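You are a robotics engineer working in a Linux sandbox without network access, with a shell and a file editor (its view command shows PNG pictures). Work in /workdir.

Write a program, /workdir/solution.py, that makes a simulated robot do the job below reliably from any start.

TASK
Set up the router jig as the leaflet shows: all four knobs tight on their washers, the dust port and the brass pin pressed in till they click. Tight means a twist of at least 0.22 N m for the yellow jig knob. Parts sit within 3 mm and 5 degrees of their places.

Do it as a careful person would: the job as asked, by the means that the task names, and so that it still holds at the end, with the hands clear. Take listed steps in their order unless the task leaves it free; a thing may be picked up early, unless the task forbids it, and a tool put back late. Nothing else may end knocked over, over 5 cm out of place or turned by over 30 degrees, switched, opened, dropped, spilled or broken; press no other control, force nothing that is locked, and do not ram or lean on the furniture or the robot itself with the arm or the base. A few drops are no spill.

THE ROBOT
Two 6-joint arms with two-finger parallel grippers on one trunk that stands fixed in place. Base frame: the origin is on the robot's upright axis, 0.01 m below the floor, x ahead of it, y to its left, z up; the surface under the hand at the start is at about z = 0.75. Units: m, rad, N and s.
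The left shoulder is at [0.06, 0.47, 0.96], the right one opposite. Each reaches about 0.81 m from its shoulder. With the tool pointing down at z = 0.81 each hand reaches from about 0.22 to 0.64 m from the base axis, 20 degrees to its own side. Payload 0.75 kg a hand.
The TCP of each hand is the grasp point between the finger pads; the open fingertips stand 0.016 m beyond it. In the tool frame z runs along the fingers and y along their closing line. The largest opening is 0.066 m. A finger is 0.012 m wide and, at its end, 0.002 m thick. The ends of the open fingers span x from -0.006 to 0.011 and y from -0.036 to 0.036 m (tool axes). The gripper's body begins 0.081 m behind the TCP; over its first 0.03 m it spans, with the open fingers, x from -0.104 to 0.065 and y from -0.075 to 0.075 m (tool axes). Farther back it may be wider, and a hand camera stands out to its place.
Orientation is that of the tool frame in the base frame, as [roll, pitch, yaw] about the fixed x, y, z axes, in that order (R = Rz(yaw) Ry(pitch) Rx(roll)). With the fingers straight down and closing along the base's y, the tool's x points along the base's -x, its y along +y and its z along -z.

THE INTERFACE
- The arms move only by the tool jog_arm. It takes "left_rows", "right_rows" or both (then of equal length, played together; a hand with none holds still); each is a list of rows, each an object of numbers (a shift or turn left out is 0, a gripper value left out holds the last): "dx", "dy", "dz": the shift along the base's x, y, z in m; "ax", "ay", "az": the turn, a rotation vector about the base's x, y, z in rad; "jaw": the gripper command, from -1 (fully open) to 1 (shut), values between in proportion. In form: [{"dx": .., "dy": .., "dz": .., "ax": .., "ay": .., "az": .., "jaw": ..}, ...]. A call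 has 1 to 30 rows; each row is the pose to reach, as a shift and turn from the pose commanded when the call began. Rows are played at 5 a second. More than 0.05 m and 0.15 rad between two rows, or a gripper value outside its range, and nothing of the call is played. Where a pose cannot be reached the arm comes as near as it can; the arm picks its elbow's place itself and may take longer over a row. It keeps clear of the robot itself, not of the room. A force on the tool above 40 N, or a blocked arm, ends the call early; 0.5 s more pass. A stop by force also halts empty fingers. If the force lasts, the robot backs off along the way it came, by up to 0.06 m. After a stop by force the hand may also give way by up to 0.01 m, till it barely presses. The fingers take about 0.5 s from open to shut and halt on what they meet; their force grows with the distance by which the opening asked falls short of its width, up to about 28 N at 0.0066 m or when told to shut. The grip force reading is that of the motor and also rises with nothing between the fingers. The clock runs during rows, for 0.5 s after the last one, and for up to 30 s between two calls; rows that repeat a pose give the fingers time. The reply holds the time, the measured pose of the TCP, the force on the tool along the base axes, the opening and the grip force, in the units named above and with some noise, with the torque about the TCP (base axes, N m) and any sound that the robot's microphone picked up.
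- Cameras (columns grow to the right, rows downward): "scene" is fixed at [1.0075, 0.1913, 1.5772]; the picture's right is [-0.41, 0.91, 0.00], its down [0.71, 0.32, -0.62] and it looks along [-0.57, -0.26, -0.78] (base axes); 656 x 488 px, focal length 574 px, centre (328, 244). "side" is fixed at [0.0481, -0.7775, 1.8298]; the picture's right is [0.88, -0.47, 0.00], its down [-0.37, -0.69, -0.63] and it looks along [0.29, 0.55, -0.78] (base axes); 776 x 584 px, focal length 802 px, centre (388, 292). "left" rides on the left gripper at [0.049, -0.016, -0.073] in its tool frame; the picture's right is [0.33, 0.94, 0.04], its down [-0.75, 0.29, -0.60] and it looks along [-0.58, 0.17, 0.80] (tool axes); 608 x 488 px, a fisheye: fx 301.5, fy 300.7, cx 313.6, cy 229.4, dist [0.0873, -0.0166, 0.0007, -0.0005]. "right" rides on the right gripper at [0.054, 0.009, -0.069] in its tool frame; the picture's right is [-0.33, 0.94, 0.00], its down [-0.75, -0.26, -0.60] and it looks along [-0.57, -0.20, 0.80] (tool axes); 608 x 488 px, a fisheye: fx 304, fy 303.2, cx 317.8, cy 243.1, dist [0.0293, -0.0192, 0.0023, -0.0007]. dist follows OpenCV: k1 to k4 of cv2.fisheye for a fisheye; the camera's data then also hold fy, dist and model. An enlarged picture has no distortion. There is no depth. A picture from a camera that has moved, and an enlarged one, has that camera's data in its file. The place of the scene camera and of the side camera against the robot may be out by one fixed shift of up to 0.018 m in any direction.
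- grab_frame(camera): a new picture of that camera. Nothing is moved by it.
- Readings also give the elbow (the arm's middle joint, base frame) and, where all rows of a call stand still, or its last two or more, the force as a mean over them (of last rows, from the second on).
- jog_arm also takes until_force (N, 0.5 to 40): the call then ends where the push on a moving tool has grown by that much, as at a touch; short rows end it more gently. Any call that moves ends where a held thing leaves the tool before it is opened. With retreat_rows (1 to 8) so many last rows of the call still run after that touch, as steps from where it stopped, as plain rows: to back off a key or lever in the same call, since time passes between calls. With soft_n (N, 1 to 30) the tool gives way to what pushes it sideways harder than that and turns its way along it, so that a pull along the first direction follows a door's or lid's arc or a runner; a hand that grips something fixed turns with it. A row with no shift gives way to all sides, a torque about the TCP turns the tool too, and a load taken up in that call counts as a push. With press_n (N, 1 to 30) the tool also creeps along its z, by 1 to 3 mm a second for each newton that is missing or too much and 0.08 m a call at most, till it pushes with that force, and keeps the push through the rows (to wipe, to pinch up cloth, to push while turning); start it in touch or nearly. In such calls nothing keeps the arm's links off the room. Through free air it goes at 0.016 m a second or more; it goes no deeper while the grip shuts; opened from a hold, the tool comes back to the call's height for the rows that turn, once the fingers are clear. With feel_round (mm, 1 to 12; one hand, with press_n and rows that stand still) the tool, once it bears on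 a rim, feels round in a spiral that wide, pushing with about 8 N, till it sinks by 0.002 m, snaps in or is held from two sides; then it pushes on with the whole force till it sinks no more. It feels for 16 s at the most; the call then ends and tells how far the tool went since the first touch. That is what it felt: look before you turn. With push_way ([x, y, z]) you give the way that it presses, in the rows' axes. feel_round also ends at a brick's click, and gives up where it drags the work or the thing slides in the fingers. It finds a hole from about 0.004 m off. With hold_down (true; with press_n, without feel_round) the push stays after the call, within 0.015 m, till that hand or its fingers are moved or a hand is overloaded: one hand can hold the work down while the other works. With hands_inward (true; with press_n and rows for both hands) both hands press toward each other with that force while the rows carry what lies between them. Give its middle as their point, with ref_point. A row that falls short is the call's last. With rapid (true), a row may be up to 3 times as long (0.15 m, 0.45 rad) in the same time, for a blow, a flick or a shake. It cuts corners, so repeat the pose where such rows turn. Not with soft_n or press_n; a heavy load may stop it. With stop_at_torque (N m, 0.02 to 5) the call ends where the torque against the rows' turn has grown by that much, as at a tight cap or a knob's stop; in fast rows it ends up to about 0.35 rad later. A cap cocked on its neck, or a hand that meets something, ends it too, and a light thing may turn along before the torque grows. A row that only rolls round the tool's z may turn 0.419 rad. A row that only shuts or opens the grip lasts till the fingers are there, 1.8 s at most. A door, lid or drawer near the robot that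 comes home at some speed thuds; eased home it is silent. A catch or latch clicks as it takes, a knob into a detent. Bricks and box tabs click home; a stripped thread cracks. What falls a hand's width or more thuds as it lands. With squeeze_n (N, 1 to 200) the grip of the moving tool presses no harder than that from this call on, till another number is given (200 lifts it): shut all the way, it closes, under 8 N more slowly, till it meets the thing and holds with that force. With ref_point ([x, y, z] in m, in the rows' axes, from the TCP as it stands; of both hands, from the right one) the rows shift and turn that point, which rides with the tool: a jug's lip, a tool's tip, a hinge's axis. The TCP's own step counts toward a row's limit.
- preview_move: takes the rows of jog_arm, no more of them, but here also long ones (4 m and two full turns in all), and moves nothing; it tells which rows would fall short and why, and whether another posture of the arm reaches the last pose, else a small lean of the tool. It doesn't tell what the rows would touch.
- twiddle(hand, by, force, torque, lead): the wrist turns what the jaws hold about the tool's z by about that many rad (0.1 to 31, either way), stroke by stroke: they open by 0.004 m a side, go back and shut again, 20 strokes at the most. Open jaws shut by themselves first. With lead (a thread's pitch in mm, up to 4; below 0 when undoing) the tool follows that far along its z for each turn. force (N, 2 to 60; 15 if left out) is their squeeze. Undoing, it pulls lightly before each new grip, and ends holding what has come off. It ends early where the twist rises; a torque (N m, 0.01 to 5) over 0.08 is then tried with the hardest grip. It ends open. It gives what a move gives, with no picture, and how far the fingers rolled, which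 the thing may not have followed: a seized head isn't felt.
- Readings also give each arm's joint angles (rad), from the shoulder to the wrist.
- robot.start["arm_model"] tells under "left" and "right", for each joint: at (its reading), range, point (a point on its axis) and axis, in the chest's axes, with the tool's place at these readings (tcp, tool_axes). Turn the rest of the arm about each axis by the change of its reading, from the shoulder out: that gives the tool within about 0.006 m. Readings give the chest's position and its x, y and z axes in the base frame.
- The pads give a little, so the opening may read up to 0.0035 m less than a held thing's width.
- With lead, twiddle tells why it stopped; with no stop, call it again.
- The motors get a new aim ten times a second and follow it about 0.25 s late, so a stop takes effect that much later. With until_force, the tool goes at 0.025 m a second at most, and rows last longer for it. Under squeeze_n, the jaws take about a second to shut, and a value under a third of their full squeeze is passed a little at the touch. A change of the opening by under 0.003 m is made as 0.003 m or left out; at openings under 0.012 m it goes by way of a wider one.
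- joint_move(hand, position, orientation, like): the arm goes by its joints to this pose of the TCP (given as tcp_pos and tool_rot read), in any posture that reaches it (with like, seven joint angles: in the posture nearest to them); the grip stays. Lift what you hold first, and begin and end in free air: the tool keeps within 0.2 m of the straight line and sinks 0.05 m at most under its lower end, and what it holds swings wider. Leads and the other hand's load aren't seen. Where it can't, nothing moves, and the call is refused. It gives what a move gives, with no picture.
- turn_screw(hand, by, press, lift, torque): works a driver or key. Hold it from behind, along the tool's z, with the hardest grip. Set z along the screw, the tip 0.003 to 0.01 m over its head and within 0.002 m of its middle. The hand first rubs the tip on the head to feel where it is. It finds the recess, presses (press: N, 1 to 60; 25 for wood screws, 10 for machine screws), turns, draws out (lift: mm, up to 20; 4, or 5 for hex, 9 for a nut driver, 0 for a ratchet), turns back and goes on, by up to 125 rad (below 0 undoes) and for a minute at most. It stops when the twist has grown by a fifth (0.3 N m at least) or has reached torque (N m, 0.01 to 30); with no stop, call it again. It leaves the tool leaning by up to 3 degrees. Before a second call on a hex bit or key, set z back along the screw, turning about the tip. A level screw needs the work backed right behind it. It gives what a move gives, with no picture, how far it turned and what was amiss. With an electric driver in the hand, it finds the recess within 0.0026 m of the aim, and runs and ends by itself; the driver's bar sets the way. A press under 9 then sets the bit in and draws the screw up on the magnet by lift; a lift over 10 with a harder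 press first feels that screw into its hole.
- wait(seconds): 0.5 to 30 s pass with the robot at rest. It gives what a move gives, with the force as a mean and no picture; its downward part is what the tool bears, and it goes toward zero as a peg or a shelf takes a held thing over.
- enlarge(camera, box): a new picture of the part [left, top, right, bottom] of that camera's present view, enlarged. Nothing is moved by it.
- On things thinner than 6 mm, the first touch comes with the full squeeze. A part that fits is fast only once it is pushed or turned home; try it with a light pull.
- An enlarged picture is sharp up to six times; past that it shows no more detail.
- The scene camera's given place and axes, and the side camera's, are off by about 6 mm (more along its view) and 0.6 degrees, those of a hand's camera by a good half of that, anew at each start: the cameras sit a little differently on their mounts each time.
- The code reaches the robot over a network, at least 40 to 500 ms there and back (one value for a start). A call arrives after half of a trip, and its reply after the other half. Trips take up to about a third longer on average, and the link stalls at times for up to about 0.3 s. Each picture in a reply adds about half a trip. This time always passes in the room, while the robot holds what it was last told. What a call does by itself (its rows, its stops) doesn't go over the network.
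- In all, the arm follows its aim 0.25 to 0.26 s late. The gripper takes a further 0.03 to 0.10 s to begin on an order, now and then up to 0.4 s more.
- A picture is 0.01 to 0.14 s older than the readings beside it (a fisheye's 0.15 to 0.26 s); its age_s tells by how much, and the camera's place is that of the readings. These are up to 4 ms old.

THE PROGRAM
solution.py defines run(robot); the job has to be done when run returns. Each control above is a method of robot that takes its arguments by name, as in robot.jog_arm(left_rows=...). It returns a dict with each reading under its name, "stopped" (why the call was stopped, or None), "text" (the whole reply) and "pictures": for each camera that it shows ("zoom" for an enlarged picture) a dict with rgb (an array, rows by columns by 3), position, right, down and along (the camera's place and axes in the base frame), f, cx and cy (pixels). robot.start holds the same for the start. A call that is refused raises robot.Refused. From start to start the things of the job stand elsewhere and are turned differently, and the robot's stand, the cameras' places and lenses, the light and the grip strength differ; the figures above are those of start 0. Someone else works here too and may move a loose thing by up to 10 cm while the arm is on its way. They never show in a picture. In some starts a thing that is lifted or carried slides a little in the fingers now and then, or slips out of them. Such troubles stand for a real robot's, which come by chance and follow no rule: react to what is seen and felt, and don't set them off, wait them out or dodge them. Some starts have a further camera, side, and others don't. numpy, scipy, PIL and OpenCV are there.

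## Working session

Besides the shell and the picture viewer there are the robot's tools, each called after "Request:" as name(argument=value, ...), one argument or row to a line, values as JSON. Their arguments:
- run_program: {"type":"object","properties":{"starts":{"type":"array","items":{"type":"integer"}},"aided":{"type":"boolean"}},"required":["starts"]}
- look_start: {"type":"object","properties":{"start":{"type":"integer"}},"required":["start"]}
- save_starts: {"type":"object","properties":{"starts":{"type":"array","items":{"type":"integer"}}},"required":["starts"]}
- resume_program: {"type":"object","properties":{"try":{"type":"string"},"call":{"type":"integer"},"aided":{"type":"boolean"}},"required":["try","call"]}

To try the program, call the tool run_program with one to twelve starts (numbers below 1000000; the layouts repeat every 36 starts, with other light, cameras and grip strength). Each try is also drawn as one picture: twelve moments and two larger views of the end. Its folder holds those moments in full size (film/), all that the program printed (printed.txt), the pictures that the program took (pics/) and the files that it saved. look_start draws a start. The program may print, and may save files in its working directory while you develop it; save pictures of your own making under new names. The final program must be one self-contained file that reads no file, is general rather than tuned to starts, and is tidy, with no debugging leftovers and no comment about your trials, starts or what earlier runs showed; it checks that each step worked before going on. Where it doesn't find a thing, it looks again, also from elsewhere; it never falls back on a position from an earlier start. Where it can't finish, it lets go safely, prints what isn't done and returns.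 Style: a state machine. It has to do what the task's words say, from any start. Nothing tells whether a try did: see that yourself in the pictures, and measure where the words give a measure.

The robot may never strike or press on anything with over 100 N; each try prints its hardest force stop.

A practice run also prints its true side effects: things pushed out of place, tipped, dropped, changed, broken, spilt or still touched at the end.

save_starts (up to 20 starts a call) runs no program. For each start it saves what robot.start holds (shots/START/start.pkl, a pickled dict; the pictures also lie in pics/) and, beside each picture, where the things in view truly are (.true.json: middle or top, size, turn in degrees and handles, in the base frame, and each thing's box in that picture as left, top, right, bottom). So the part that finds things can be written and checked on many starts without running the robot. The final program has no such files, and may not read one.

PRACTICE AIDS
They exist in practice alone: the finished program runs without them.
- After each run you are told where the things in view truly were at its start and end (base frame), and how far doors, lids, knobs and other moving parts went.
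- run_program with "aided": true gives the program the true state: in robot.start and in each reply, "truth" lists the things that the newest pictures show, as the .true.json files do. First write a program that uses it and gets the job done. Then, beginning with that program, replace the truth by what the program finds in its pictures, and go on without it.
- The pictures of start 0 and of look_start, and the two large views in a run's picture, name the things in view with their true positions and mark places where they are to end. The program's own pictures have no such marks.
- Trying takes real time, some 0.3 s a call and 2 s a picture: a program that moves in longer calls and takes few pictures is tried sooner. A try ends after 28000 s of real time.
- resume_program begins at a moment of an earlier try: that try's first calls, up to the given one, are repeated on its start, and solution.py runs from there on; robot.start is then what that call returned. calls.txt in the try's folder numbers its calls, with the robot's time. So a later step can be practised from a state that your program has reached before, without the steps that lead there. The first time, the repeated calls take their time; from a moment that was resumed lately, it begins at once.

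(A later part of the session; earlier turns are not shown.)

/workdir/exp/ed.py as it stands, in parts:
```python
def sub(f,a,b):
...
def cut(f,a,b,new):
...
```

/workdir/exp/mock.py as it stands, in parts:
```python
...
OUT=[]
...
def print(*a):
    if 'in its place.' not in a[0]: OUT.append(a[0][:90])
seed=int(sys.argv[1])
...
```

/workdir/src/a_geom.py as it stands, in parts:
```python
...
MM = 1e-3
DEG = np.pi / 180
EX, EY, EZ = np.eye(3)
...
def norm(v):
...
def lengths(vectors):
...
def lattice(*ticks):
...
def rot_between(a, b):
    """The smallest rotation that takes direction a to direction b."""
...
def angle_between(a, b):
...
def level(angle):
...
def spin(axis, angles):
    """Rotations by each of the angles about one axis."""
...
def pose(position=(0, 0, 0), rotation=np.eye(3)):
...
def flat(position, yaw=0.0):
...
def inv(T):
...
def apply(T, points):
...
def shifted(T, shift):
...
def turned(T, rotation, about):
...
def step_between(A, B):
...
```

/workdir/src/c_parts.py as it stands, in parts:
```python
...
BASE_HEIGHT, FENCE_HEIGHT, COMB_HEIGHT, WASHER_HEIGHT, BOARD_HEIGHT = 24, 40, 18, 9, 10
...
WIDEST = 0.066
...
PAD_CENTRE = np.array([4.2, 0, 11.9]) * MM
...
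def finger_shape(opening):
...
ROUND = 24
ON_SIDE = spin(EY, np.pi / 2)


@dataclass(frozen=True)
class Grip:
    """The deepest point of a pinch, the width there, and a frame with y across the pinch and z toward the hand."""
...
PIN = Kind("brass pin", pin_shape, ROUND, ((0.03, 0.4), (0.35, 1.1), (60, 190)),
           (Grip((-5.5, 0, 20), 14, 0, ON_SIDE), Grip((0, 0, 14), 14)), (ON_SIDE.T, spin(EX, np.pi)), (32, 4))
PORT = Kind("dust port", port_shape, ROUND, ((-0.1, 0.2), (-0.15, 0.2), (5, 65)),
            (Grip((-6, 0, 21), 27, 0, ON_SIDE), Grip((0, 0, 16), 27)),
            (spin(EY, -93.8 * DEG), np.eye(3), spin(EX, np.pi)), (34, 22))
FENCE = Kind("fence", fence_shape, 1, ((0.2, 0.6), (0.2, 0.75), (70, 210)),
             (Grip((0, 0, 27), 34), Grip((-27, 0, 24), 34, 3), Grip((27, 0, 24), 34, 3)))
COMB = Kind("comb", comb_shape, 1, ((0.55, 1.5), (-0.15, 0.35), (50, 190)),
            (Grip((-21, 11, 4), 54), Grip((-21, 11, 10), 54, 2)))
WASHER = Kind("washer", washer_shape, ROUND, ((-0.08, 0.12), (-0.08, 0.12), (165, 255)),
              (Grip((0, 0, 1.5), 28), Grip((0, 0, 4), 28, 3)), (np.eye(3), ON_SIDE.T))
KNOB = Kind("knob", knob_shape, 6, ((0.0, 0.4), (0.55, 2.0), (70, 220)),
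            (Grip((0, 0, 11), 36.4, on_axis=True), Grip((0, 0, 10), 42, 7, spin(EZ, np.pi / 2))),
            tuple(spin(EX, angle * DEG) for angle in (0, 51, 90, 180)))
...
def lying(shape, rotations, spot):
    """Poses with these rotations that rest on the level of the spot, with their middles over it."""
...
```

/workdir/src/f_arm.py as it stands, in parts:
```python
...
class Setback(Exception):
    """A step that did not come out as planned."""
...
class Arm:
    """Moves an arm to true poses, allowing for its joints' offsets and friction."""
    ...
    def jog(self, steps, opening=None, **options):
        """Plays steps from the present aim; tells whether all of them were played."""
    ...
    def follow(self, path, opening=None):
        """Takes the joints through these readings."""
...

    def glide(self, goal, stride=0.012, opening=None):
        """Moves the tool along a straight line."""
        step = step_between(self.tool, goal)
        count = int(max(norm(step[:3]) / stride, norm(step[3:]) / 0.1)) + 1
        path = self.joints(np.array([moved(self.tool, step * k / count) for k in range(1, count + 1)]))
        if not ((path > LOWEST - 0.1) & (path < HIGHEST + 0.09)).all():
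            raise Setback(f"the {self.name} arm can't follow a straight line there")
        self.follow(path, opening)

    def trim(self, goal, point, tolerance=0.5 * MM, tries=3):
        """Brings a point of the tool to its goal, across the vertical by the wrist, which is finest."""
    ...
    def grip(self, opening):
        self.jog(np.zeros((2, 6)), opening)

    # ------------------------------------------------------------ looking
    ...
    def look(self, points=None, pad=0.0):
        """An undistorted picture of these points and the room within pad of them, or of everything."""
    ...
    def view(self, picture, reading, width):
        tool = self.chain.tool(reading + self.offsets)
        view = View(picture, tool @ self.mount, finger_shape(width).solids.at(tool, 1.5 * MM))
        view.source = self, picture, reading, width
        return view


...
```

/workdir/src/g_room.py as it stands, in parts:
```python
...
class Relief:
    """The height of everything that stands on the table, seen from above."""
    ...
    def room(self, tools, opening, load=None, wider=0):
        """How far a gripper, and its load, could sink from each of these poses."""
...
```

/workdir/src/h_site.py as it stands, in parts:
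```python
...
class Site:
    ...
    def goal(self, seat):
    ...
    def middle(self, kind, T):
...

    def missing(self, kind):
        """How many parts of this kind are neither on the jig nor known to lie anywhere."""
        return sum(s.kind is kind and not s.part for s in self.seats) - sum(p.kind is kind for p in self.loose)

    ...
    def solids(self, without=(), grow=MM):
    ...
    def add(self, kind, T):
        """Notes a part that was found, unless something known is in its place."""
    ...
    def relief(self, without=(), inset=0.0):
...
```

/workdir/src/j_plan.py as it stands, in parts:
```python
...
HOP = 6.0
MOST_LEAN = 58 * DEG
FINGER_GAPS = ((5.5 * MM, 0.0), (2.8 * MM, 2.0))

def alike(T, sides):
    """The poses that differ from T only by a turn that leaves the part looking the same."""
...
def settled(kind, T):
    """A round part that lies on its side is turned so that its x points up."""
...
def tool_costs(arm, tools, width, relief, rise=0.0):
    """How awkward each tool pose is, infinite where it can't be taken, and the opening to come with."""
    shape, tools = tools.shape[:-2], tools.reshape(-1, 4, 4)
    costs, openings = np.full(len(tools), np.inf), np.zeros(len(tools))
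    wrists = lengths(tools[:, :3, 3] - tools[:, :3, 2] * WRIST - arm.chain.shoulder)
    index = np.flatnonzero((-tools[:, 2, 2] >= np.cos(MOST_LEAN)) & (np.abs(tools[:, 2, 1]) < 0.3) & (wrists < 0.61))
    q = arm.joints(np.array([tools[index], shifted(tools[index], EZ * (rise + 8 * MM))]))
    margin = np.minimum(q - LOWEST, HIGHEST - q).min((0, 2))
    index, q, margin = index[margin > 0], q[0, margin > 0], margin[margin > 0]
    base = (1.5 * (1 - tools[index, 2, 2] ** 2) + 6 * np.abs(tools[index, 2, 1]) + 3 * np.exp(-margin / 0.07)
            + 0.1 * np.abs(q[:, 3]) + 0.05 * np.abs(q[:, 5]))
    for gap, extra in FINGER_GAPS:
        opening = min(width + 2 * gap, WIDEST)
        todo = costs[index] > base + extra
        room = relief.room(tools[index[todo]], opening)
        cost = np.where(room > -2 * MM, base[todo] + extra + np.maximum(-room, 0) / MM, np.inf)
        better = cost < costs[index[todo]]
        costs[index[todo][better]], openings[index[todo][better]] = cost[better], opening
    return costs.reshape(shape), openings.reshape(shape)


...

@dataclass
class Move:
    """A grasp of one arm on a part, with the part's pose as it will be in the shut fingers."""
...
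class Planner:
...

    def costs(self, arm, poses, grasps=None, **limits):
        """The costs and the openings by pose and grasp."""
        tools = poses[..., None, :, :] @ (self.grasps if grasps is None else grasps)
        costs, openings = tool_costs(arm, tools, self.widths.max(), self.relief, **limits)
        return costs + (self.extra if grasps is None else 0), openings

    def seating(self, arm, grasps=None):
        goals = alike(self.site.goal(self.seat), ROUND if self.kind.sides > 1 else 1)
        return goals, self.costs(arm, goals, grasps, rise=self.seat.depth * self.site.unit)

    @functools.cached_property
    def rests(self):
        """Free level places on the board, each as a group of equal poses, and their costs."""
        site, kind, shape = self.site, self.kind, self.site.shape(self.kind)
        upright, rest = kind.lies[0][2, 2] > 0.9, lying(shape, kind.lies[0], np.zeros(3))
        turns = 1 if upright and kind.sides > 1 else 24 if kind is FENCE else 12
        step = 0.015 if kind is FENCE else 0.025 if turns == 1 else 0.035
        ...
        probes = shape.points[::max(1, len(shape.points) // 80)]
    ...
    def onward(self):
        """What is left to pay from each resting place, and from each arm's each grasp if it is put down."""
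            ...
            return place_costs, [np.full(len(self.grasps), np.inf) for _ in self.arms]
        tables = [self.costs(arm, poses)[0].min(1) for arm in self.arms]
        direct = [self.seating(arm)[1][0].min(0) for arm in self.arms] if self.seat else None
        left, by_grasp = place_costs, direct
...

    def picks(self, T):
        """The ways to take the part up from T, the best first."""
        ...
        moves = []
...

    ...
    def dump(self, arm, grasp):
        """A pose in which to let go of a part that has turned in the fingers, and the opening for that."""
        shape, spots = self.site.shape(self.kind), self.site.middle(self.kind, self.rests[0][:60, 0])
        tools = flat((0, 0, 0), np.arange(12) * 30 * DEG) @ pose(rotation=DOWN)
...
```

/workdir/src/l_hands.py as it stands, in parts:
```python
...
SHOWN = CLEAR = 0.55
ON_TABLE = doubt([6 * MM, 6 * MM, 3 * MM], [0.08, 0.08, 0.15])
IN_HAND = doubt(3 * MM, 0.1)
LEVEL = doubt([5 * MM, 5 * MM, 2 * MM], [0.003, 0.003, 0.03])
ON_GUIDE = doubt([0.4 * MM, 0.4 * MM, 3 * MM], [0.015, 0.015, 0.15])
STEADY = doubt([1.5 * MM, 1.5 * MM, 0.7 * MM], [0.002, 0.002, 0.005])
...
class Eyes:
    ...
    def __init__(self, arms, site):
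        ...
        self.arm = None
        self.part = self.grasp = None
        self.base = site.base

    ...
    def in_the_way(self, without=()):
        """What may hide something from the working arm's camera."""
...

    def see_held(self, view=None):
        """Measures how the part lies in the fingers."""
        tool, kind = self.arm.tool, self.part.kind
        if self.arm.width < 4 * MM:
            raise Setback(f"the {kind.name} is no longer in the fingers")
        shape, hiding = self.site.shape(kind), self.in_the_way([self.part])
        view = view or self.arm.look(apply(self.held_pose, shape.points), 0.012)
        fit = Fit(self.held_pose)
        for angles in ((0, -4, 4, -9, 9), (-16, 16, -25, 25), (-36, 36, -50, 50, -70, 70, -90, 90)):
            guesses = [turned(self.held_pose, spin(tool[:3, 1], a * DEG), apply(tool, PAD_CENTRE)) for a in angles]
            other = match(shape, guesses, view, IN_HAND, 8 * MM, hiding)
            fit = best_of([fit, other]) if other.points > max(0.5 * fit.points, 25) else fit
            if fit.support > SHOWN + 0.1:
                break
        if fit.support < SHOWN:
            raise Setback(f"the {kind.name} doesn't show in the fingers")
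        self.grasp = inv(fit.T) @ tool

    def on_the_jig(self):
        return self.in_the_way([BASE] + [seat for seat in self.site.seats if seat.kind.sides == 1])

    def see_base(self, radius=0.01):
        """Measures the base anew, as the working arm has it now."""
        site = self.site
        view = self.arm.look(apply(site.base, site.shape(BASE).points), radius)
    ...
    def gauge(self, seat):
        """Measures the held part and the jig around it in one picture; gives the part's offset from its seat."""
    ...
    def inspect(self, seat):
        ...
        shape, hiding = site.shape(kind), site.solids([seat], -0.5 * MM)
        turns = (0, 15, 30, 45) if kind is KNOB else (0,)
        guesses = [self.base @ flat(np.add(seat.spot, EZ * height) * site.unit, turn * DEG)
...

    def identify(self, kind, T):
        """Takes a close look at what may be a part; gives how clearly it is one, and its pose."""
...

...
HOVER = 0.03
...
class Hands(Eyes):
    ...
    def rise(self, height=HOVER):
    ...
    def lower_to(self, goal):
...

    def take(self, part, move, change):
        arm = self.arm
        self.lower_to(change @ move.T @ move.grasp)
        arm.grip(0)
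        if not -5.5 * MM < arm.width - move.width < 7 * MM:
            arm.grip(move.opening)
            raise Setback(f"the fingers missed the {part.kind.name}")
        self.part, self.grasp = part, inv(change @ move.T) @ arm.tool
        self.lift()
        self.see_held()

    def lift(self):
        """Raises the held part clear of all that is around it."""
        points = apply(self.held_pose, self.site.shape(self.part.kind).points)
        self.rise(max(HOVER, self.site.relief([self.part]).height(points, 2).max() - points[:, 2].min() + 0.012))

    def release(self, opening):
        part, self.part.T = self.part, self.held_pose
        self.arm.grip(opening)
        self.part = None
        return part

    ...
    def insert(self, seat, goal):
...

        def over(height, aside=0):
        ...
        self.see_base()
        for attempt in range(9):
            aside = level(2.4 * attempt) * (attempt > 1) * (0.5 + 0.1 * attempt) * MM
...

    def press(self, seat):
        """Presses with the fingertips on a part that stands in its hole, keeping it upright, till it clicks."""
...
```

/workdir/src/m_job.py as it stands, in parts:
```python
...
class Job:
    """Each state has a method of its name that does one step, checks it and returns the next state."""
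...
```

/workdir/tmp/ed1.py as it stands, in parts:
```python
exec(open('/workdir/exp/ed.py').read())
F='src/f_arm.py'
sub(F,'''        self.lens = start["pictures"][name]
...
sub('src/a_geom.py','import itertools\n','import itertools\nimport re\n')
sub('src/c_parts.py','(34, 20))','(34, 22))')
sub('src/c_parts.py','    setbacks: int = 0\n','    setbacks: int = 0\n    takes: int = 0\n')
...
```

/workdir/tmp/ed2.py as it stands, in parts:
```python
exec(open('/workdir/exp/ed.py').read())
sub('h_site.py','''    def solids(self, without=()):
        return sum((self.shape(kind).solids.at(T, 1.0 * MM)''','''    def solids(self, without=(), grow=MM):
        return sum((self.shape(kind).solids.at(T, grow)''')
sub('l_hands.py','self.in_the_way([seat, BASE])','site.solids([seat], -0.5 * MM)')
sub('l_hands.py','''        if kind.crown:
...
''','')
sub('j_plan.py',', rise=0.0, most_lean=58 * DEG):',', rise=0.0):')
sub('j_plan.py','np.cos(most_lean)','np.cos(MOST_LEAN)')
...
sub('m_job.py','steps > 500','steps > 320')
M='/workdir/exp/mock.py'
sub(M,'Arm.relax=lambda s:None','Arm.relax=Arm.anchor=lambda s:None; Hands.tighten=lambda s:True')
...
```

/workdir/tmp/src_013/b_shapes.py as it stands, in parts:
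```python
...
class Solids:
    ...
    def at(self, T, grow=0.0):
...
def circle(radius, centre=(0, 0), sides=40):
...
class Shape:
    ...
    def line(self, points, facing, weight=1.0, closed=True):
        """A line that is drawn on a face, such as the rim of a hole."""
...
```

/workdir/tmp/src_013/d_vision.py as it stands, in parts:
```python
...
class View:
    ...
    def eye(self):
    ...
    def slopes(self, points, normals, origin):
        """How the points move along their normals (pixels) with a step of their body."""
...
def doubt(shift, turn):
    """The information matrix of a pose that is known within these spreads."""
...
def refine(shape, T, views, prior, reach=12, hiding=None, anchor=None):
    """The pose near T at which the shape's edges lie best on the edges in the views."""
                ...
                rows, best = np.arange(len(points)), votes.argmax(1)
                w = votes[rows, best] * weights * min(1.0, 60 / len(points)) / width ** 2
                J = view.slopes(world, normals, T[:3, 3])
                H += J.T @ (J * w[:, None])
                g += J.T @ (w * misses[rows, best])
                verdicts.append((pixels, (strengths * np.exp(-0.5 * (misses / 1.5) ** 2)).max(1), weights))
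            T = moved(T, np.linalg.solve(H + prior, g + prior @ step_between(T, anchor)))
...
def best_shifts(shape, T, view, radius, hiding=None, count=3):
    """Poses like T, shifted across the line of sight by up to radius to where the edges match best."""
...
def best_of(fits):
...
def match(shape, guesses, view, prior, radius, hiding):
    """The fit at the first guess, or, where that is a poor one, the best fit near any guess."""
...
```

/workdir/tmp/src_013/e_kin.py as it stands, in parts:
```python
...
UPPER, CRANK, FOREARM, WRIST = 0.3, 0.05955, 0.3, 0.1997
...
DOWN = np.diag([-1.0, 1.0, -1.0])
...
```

View /workdir/tmp/a.png

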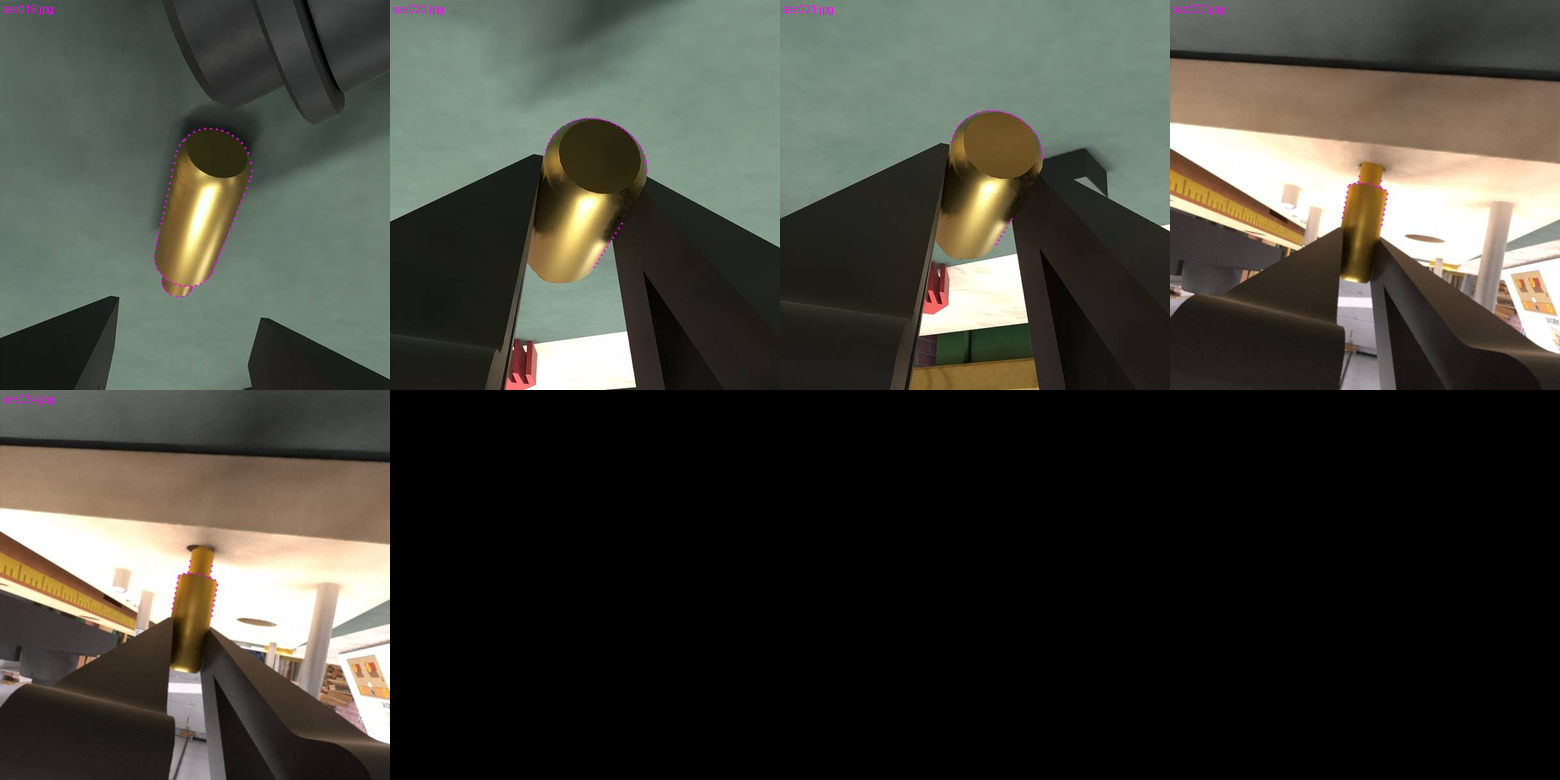

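```bash
cd /workdir
cat > tmp/ed3.py <<'E'
exec(open('/workdir/exp/ed.py').read())
V='d_vision.py'
sub(V,'''                w = votes[rows, best] * weights * min(1.0, 60 / len(points)) / width ** 2
                J = view.slopes(world, normals, T[:3, 3])
''','''                J = view.slopes(world, normals, T[:3, 3])
                spreads = np.hypot(width, EDGE_DOUBT * lengths(J[:, :3]))
                w = votes[rows, best] * weights * min(1.0, 60 / len(points)) / spreads ** 2
''')
sub(V,'''@dataclass
class Fit:''','''EDGE_DOUBT = 0.4 * MM


@dataclass
class Fit:''')
F='f_arm.py'
sub(F,'finger_shape(width).solids.at(tool, 1.5 * MM)','finger_shape(width).solids.at(tool, 0.7 * MM)')
sub(F,'''    def glide(self, goal, stride=0.012, opening=None):
        """Moves the tool along a straight line."""
        step = step_between(self.tool, goal)
        count = int(max(norm(step[:3]) / stride, norm(step[3:]) / 0.1)) + 1
''','''    def line_to(self, goal, stride, least=0):
        """The joint readings along a straight line from here."""
        step = step_between(self.tool, goal)
        count = int(max(norm(step[:3]) / stride, norm(step[3:]) / 0.1, least)) + 1
''')
sub(F,'''        self.follow(path, opening)

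''','''        return path

    def glide(self, goal, stride=0.012, opening=None):
        self.follow(self.line_to(goal, stride), opening)

    def wiggle(self, goal, radius):
        """Moves along a straight line while the wrist swings the tips in small circles."""
        path = self.line_to(goal, 1.1 * MM, 7)
        angles = np.arange(len(path) - 1) * np.pi / 2.5
        levers = WRIST * np.array([max(np.sin(self.reading[4]), 0.5), 1])
        path[:-1, 3:5] += np.c_[np.cos(angles), np.sin(angles)] * radius / levers
        self.follow(path)

    def ease(self, goal):
        """Wiggles up or down to the goal in short stages, never forcing; tells whether it got there."""
        start = self.tool
        stages = int(abs((goal - start)[2, 3]) / 0.011) + 1
        for height in np.linspace((start - goal)[2, 3], 0, stages + 1)[1:]:
            for radius in (1.0 * MM, 2.2 * MM):
                self.wiggle(shifted(goal, EZ * height), radius)
                behind = ((self.tool - goal)[2, 3] - height) * np.sign((start - goal)[2, 3])
                if behind < 2.5 * MM:
                    break
            else:
                return False
        return True

''')
H='l_hands.py'
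sub(H,'IN_HAND = doubt(3 * MM, 0.1)','IN_HAND = doubt([1.0 * MM, 0.4 * MM, 1.0 * MM], [0.03, 0.06, 0.02])')
sub(H,'doubt([0.4 * MM, 0.4 * MM, 3 * MM], [0.015, 0.015, 0.15])','doubt([0.7 * MM, 0.7 * MM, 3 * MM], [0.04, 0.04, 0.15])')
sub(H,'self.part = self.grasp = None','self.part = self.grasp = self.planned_grasp = None')
cut(H,'    def see_held(self','    def on_the_jig','''    def see_held(self, view=None):
        """Measures how the part lies in the fingers, where it can slide and swivel but stays between them."""
        tool, kind = self.arm.tool, self.part.kind
        if self.arm.width < 4 * MM:
            raise Setback(f"the {kind.name} is no longer in the fingers")
        shape, hiding, pads = self.site.shape(kind), self.in_the_way([self.part]), apply(tool, PAD_CENTRE)
        view = view or self.arm.look(apply(self.held_pose, shape.points), 0.012)
        across = self.planned_grasp[:3, 1]
        grasp = turned(self.grasp, rot_between(self.grasp[:3, 1], across), apply(self.grasp, PAD_CENTRE))
        expected = tool @ inv(shifted(grasp, across * (across @ (self.planned_grasp - grasp)[:3, 3])))
        to_pads = np.kron(np.eye(2), tool[:3, :3].T)
        to_pads[:3, 3:] = tool[:3, :3].T @ np.cross(np.eye(3), pads - expected[:3, 3]).T
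        fit = Fit(expected)
        for angles in ((0, -4, 4, -9, 9), (-16, 16, -25, 25), (-36, 36, -50, 50, -70, 70, -90, 90)):
            guesses = [turned(expected, spin(tool[:3, 1], angle * DEG), pads) for angle in angles]
            other = match(shape, guesses, view, to_pads.T @ IN_HAND @ to_pads, 8 * MM, hiding)
            fit = best_of([fit, other]) if other.points > max(0.5 * fit.points, 25) else fit
            if fit.support > SHOWN + 0.1:
                break
        if fit.support < SHOWN:
            raise Setback(f"the {kind.name} doesn't show in the fingers")
        self.grasp = inv(fit.T) @ tool

''')
cut(H,'        turns = (0, 15, 30, 45) if kind is KNOB','    def identify','''        view = self.arm.look(apply(site.goal(seat), shape.points), 0.014)
        turns = {KNOB: (0, 15, 30, 45), COMB: (0, -8, 8, -16, 16, -26, 26)}.get(kind, (0,))
        tilts = [spin(level(way * DEG), 0.05 if kind is FENCE else 0.12) for way in range(0, 360, 60)]
        fit = Fit(self.base)
        for rotations in ([np.eye(3)], tilts):
            guesses = [self.base @ pose(np.add(seat.spot, EZ * height) * site.unit, rotation @ spin(EZ, turn * DEG))
                       for height in np.arange(0, seat.depth, 4) for turn in turns for rotation in rotations]
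            starts = sorted((start for T in guesses for start in best_shifts(shape, T, view, MM, hiding, 1)),
                            key=lambda start: -start[0])
            fits = [refine(shape, T, [view], ON_GUIDE, 12, hiding) for _, T in starts[:5]]
            fit = best_of([fit] + [other for other in fits if norm(self.offset(seat, other.T)[:2]) < 2.5 * MM])
            if fit.support > 0.72:
                break
        return fit.T if fit.support > SHOWN and fit.points > 25 else None

''')
cut(H,'    def take(self, part, move, change):','    def release','''    def take(self, part, move, change):
        arm = self.arm
        self.lower_to(change @ move.T @ move.grasp)
        arm.grip(0)
        if not -5.5 * MM < arm.width - move.width < 7 * MM:
            arm.grip(move.opening)
            raise Setback(f"the fingers missed the {part.kind.name}")
        self.part, self.grasp, self.planned_grasp = part, inv(change @ move.T) @ arm.tool, move.grasp
        self.lift()
        self.see_held()

    def lift(self):
        """Raises the held part clear of all that is around it, and gently off a stud that it is on."""
        points = apply(self.held_pose, self.site.shape(self.part.kind).points)
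        height = self.site.relief([self.part]).height(points, 2).max() - points[:, 2].min()
        top = self.arm.tool[2, 3] + max(HOVER, height + 0.012)
        if height > 0 and self.site.is_on_guide(self.part.kind, self.held_pose):
            self.arm.ease(shifted(self.arm.tool, EZ * height))
        self.rise(top - self.arm.tool[2, 3])

''')
cut(H,'        for attempt in range(9):','    def press(self','''        for attempt in range(8):
            aside = level(2.4 * attempt) * (attempt > 1) * (0.7 + 0.15 * attempt) * MM
            arm.glide(over(depth + (7 if attempt else 11) * MM), 4 * MM)
            self.gauge(seat)
            arm.trim(over(depth + 3.5 * MM, aside), apply(inv(self.grasp), tip), 0.6 * MM, 8)
            arm.ease(over(depth - 6 * MM, aside))
            offset = self.gauge(seat)
            if offset[2] < depth - 2.8 * MM and norm(offset[:2]) < 3.5 * MM:
                break
        else:
            raise Setback(f"the {seat.kind.name} doesn't go onto its place")
        if seat.kind in (FENCE, COMB, WASHER):
            with contextlib.suppress(Setback):
                self.slide_down(seat, over)

    def slide_down(self, seat, over):
        """Eases the held part down its stud; where it catches, lifts and levels it and goes on."""
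        for _ in range(6):
            self.arm.ease(over(-1.5 * MM))
            height = self.gauge(seat)[2]
            if height < (4.5 if seat.kind is WASHER else 1.5) * MM:
                return
            self.arm.glide(over(height + 4 * MM), 2 * MM)
            self.gauge(seat)
            self.arm.trim(over(height + 3 * MM), PAD_CENTRE, 0.7 * MM, 2)

''')
sub('h_site.py','''    def missing(self''','''    def is_on_guide(self, kind, T):
        return any(seat.kind is kind and norm((self.goal(seat) - T)[:2, 3]) < 6 * MM for seat in self.seats)

    def missing(self''')
sub(F,'''        self.jog(np.zeros((2, 6)), opening)
''','''        if not self.jog(np.zeros((2, 6)), opening):
            self.jog(np.zeros((2, 6)), opening)
''')
sub('j_plan.py',"self.site.middle(self.kind, self.rests[0][:60, 0])","self.rests[0][:60, 0, :3, 3]")
sub('j_plan.py','FINGER_GAPS = ((5.5 * MM, 0.0), (2.8 * MM, 2.0))','FINGER_GAPS = ((5.5 * MM, 4, 0.0), (4.0 * MM, 2, 1.5), (2.8 * MM, 0, 4.0))')
sub('j_plan.py','for gap, extra in FINGER_GAPS:','for gap, wider, extra in FINGER_GAPS:')
sub('j_plan.py','relief.room(tools[index[todo]], opening)','relief.room(tools[index[todo]], opening, wider=wider)')
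M='/workdir/exp/mock.py'
sub(M,"    if 'in its place.' not in a[0]: OUT.append(a[0][:90])","""    if 'in its place.' not in a[0]: OUT.append(a[0][:90].replace('Setback in ','').replace('there is no way to bring the','NOWAY'))
_dn=Job.draw_nearer
def dn(self,seats):
    r=_dn(self,seats)
    if r is None and not OUT: PICS[s]=plan_img(self.site)
    return r
Job.draw_nearer=dn; PICS={}
def plan_img(site):
    R=site.relief().layers[0]; h=np.clip((R-site.table)/.08,0,1)**.6
    img=cv2.applyColorMap((h*255).astype(np.uint8),cv2.COLORMAP_VIRIDIS)
    for a in J.arms:
        for r in (.6,.75): cv2.circle(img,tuple(int(v) for v in ((a.chain.shoulder[:2]-Relief.CORNER)/Relief.CELL)[::-1]),int(r/Relief.CELL),(200,200,200),1)
    for p in site.loose:
        if p.kind is J.seat.kind: cv2.circle(img,tuple(int(v) for v in ((p.T[:2,3]-Relief.CORNER)/Relief.CELL)[::-1]),3,(0,0,255),-1)
    img=img[100:450,130:770][::-1,::-1].copy(); cv2.imwrite(f'/workdir/tmp/plan{s}.png',img)""")
E
python3 tmp/ed3.py && (OMP_NUM_THREADS=1 timeout 500 python3 exp/mock.py 0 0 1 2 8 10 16 & OMP_NUM_THREADS=1 timeout 500 python3 exp/mock.py 0 18 21 22 25 26 27; wait) | cut -c1-100; python3 - <<'E'
import cv2,numpy as np
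ims=[]
for s in (0,1,2,8,10,16,18,21,22,25,26,27):
    im=cv2.imread(f'/workdir/tmp/plan{s}.png')
    im=np.zeros((350,640,3),np.uint8) if im is None else im
    cv2.putText(im,str(s),(5,30),0,1,(0,0,255),2); ims.append(im)
cv2.imwrite('/workdir/tmp/a.png',np.vstack([np.hstack(ims[k:k+3]) for k in range(0,12,3)]))
E
```

```text
18 takes=3 pulls=1 7s ['CHOOSE: NOWAY brass pin to its place', 'Not done: brass pin, fence, dust por
0 takes=9 pulls=1 21s ['CHOOSE: NOWAY washer to its place', 'Not done: washer, knob, knob, knob, kno
21 takes=8 pulls=2 15s ['CHOOSE: NOWAY comb to its place', 'Not done: comb, washer, washer, washer, 
22 takes=2 pulls=3 10s ['CHOOSE: NOWAY brass pin to its place', 'Not done: brass pin, fence, dust po
1 takes=4 pulls=2 17s ['CHOOSE: NOWAY brass pin to its place', 'Not done: brass pin, fence, dust por
2 takes=6 pulls=2 7s ['CHOOSE: NOWAY comb to its place', 'Not done: comb, washer, washer, washer, wa
8 takes=4 pulls=4 8s ['CHOOSE: NOWAY comb to its place', 'Not done: comb, washer, washer, washer, wa
10 takes=None pulls=2 6s ['CHOOSE: NOWAY brass pin to its place', 'Not done: brass pin, fence, dust 
25 takes=17 pulls=3 46s ['CHOOSE: NOWAY knob to its place', 'Not done: knob'] 
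26 takes=6 pulls=2 7s ['CHOOSE: NOWAY comb to its place', 'Not done: comb, washer, washer, washer, w
27 takes=5 pulls=3 8s ['CHOOSE: NOWAY comb to its place', 'Not done: comb, washer, washer, washer, w
16 takes=8 pulls=2 36s ['CHOOSE: NOWAY washer to its place', 'CHOOSE: NOWAY washer to its place', 'C
```

View /workdir/tmp/a.png

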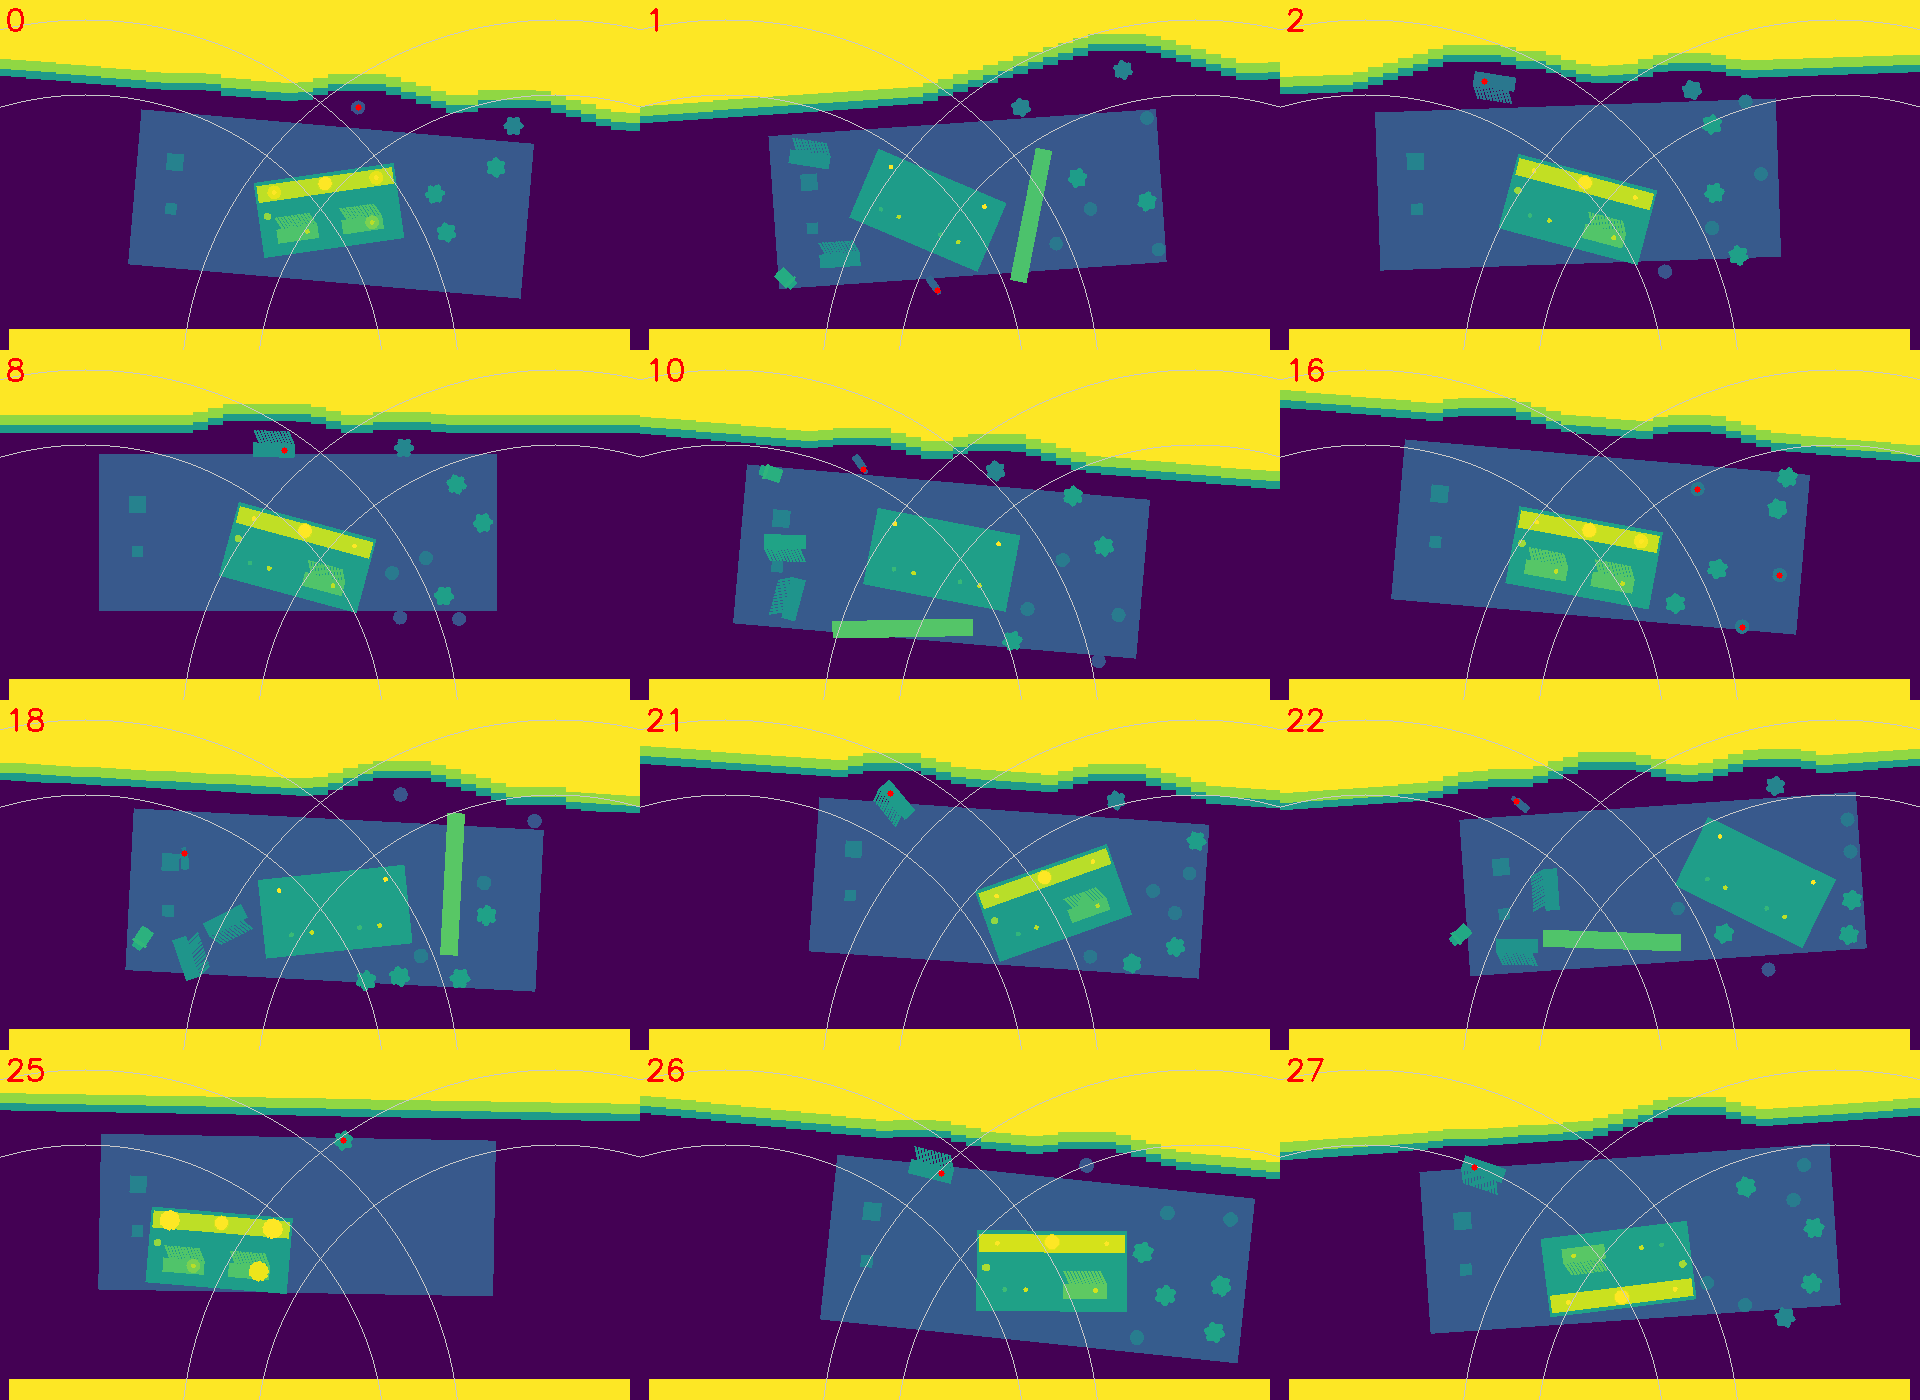

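```bash
cd /workdir && cat > tmp/ed4.py <<'E'
exec(open('/workdir/exp/ed.py').read())
C='c_parts.py'
sub(C,'ON_SIDE = spin(EY, np.pi / 2)\n','ON_SIDE = spin(EY, np.pi / 2)\nBY_ENDS = ON_SIDE @ spin(EZ, np.pi / 2)\n')
sub(C,'''(Grip((-5.5, 0, 20), 14, 0, ON_SIDE), Grip((0, 0, 14), 14)), (ON_SIDE.T, spin(EX, np.pi)), (32, 4))''','''(Grip((-5.5, 0, 20), 14, 0, ON_SIDE), Grip((-3, 0, 20), 14, 3, ON_SIDE), Grip((-4, 0, 5), 14, 9, ON_SIDE),
            Grip((-4, 0, 10.6), 43.3, 5, BY_ENDS), Grip((0, 0, 14), 14)),
           (ON_SIDE.T, spin(EX, np.pi)), (32, 4))''')
sub(C,'''(Grip((-6, 0, 21), 27, 0, ON_SIDE), Grip((0, 0, 16), 27)),''','''(Grip((-6, 0, 21), 27, 0, ON_SIDE), Grip((-2.5, 0, 21), 27, 4, ON_SIDE), Grip((-10, 0, 12), 44, 7, BY_ENDS),
             Grip((0, 0, 16), 27)),''')
sub(C,'''(Grip((-21, 11, 4), 54), Grip((-21, 11, 10), 54, 2)))''','''(Grip((-21, 11, 4), 54), Grip((-21, 11, 8), 54, 1), Grip((-21, 11, 11.5), 54, 3),
             Grip((-2, 11, 7), 54, 3), Grip((-45, 11, 7), 54, 7)))''')
sub(C,'''Grip((0, 0, 4), 28, 3))''','''Grip((0, 0, 4), 28, 3), Grip((-4, 0, 4.5), 9, 6, BY_ENDS),
               Grip((-4, 0, 4.5), 28, 7, ON_SIDE))''') if 0 else None
P='j_plan.py'
sub(P,'FINGER_GAPS =','SKEWS = lattice((0, -10, 10, -20, 20), (0, -6, 6, -12, 12)) * DEG\nFINGER_GAPS =')
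cut(P,'    def costs(self, arm, poses','    @functools.cached_property\n    def onward','''    def costs(self, arm, tools, widths, rise=0.0):
        """The costs and the openings of tool poses in rows, with a width for each column."""
        costs, openings = np.zeros((2, *tools.shape[:-2]))
        for width in np.unique(widths):
            same = np.equal(widths, width)
            costs[..., same], openings[..., same] = tool_costs(arm, tools[..., same, :, :], width, self.relief, rise)
        return costs, openings

    def table(self, arm, poses, rise=0.0):
        """The cost of each grasp on the part at the best one of each group of poses."""
        return self.costs(arm, poses[..., None, :, :] @ self.grasps, self.widths, rise)[0].min(-2) + self.extra

    @property
    def goals(self):
        """The part's poses in its seat, and how far above them it has to come."""
        return alike(self.site.goal(self.seat), ROUND if self.kind.sides > 1 else 1), self.seat.depth * self.site.unit

    @functools.cached_property
    def rests(self):
        """Free level places on the board or just before it, each as a group of equal poses, and their costs."""
        site, kind, shape = self.site, self.kind, self.site.shape(self.kind)
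        upright, rest = kind.lies[0][2, 2] > 0.9, lying(shape, kind.lies[0], np.zeros(3))
        turns = 1 if upright and kind.sides > 1 else 24 if kind is FENCE else 12
        step = 0.015 if kind is FENCE else 0.025 if turns == 1 else 0.035
        x, y, yaw = lattice(np.arange(-0.39, 0.391, step), np.arange(-0.21, 0.22, step), np.arange(turns) / turns).T
        poses = site.board @ flat(np.c_[x, y, 0 * x] * site.scale, yaw * 2 * np.pi) @ rest
        probes = shape.points[::max(1, len(shape.points) // 80)]
        core = apply(inv(site.board) @ poses, probes * (0.7 if kind is FENCE else 1.0))
        inside = (np.abs(core[..., :2]) < np.array([412, 157]) * site.unit).all((1, 2))
        before = (turns == 1) & (np.abs(y) > 0.19) & (poses[:, 0, 3] > 0.285) & (poses[:, 0, 3] < site.board[0, 3])
        poses = np.r_[poses[inside], shifted(poses[before], -EZ * BOARD_HEIGHT * site.unit)]
        points, banned = apply(poses, probes), Relief(0, self.keep_off)
        levels = np.repeat([site.board[2, 3], site.table], [inside.sum(), before.sum()])
        free = [(self.relief.height(points, gap).max(1) < levels + MM) & (banned.height(points, gap).max(1) == 0)
                for gap in (8, 24)]
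        costs = 1.5 * ~free[1] + 2 * (levels == site.table) + 2 * lengths(poses[:, :2, 3] - self.part.T[:2, 3])
        chosen = np.random.default_rng(self.part.failures).permutation(np.flatnonzero(free[0]))[:500]
        return poses[chosen, None] @ alike(np.eye(4), ROUND // 2 if turns == 1 else 1), costs[chosen]

''')
sub(P,'''        tables = [self.costs(arm, poses)[0].min(1) for arm in self.arms]
        direct = [self.seating(arm)[1][0].min(0) for arm in self.arms] if self.seat else None''','''        tables = [self.table(arm, poses) for arm in self.arms]
        direct = [self.table(arm, *self.goals) for arm in self.arms] if self.seat else None''')
cut(P,'    def picks(self, T):',None,'''    def skewed(self, poses, yaw, roll):
        """The grasps' tool poses with the line of the pinch turned and tilted, their widths and their costs."""
        tools = poses[:, None] @ self.grasps
        pads = apply(tools, PAD_CENTRE[None])[..., 0, :]
        frames = flat(pads, np.arctan2(tools[..., 1, 1], tools[..., 0, 1]))
        tools = frames @ pose(rotation=spin(EZ, yaw) @ spin(EY, roll)) @ np.linalg.inv(frames) @ tools
        top = apply(poses[0], self.site.shape(self.kind).corners)[:, 2].max()
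        shallow = np.maximum(pads[..., 2] + self.widths / 2 * np.sin(abs(roll)) - top, 0) / MM
        widths = self.widths / np.cos(yaw) + 0.016 * np.tan(abs(yaw))
        return tools, widths, self.extra + shallow ** 2 / 3 + 15 * (abs(yaw) + abs(roll))

    def picks(self, T):
        """The ways to take the part up from T, the best first."""
        poses = alike(settled(self.kind, T), self.kind.sides)
        rests = [self.table(arm, *self.goals) if self.seat else np.inf for arm in self.arms]
        moves = self.moves(poses, SKEWS[:1], rests)
        if not moves or moves[0].cost > HOP + 2:
            moves = self.moves(poses, SKEWS, [np.minimum(rest, via) for rest, via in zip(rests, self.onward[1])])
        return moves

    def moves(self, poses, skews, rests):
        moves = []
        for skew, (arm, rest) in itertools.product(skews, zip(self.arms, rests)):
            tools, widths, extra = self.skewed(poses, *skew)
            costs, openings = self.costs(arm, tools, widths)
            totals = costs + extra + rest + np.maximum(widths + 4 * MM - WIDEST, 0) / MM
            for v, g in zip(*np.unravel_index(np.argsort(totals, axis=None)[:20], totals.shape)):
                if np.isfinite(totals[v, g]):
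                    grasp = inv(poses[v]) @ tools[v, g]
                    moves.append(Move(totals[v, g], arm, poses[v], grasp, openings[v, g], self.widths[g]))
        return sorted(moves, key=lambda move: move.cost)

    def destination(self, arm, grasp, allow_seat=True):
        """Where to take the part that is held so: its pose, the opening to leave with, and whether it is the seat."""
        best, widths = (np.inf, None, None, False), [arm.width + 1.5 * MM]
        if self.seat and allow_seat:
            goals, rise = self.goals
            costs, openings = self.costs(arm, goals[:, None] @ grasp, widths, rise)
            best = (costs.min(), goals[costs.argmin()], openings.flat[costs.argmin()], True)
        if best[0] > HOP + 2 and len(self.rests[0]):
            poses = self.rests[0]
            costs, openings = self.costs(arm, poses[:, :, None] @ grasp, widths)
            costs = costs[..., 0] + np.minimum(self.onward[0], 60 + self.rests[1])[:, None]
            k = np.unravel_index(costs.argmin(), costs.shape)
            best = min(best, (costs[k], poses[k], openings[k][0], False), key=lambda option: option[0])
        return best[1:] if np.isfinite(best[0]) else None

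    def dump(self, arm, grasp):
        """A pose in which to let go of a part that has turned in the fingers, and the opening for that."""
        shape, spots = self.site.shape(self.kind), [*self.rests[0][:60, 0, :2, 3], self.part.T[:2, 3]]
        rotations = spin(EZ, np.arange(12) * 30 * DEG) @ DOWN @ grasp[:3, :3].T
        poses = np.concatenate([lying(shape, rotations, np.r_[spot, self.site.board[2, 3]]) for spot in spots])
        for height in (0, 0.005, 0.01, 0.02):
            costs, openings = self.costs(arm, shifted(poses, EZ * height)[:, None] @ grasp, [arm.width])
            if np.isfinite(costs.min()):
                return shifted(poses[costs.argmin()], EZ * height), openings.flat[costs.argmin()]
        raise Setback(f"there is no room to lay the {self.kind.name} down")
''')
H='l_hands.py'
sub(H,'''        for angles in ((0, -4, 4, -9, 9), (-16, 16, -25, 25), (-36, 36, -50, 50, -70, 70, -90, 90)):
            guesses = [turned(expected, spin(tool[:3, 1], angle * DEG), pads) for angle in angles]
''','''        for axes, angles in (([EY], (0, 4, 9)), ([EY, EX, EZ, tool[2, :3]], (7, 15, 24)), ([EY], (36, 50, 70, 90))):
            guesses = [turned(expected, spin(tool[:3, :3] @ axis, side * angle * DEG), pads)
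                       for axis in axes for angle in angles for side in (1, -1)]
''')
sub(H,'''        self.grasp = inv(fit.T) @ tool
''','''        self.grasp = inv(fit.T) @ tool
        if angle_between(self.grasp[:3, 1], across) > 4 * DEG:
            self.planned_grasp = self.grasp
''')
E
python3 tmp/ed4.py && sed -n '/^def pose/,/^def inv/p' src/a_geom.py && cat > exp/mk.sh <<'E'
#!/bin/bash
# exp/mk.sh SEED starts... : mock on two cores
cd /workdir; seed=$1; shift; A=(); B=(); k=0
for s in "$@"; do if (( k++ % 2 )); then A+=($s); else B+=($s); fi; done
export OMP_NUM_THREADS=1; (python3 exp/mock.py $seed ${A[@]:-${B[0]}} & python3 exp/mock.py $seed ${B[@]}; wait) 2>&1 | cut -c1-120 | sed "s/\['The jig is set up.'\]/ok/" | sort -n
E
chmod +x exp/mk.sh; exp/mk.sh 0 0 1 2 8 10 16 18 21 22 25 26 27
```

```text
def pose(position=(0, 0, 0), rotation=np.eye(3)):
    T = np.zeros(np.broadcast_shapes(np.shape(position)[:-1], np.shape(rotation)[:-2]) + (4, 4))
    T[..., :3, :3], T[..., :3, 3], T[..., 3, 3] = rotation, position, 1
    return T


def flat(position, yaw=0.0):
    return pose(position, spin(EZ, yaw))


def inv(T):
0 takes=14 pulls=1 16s ok 
1 takes=17 pulls=2 26s ok 
2 takes=17 pulls=2 26s ok 
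8 takes=4 pulls=4 9s ['CHOOSE: NOWAY comb to its place', 'Not done: comb, washer, washer, washer, washer, knob, knob, kn
10 takes=14 pulls=1 12s ok 
16 takes=8 pulls=2 31s ['CHOOSE: NOWAY washer to its place', 'CHOOSE: NOWAY washer to its place', 'CHOOSE: NOWAY washer 
18 takes=16 pulls=1 8s ok 
21 takes=9 pulls=2 17s ['CARRY: there is no place for the comb', 'Not done: comb, washer, washer, washer, washer, knob, 
22 takes=18 pulls=2 14s ok 
25 takes=17 pulls=3 38s ['CHOOSE: NOWAY knob to its place', 'Not done: knob'] 
26 takes=6 pulls=2 9s ['CHOOSE: NOWAY comb to its place', 'Not done: comb, washer, washer, washer, washer, knob, knob, k
27 takes=15 pulls=3 10s ok 
```

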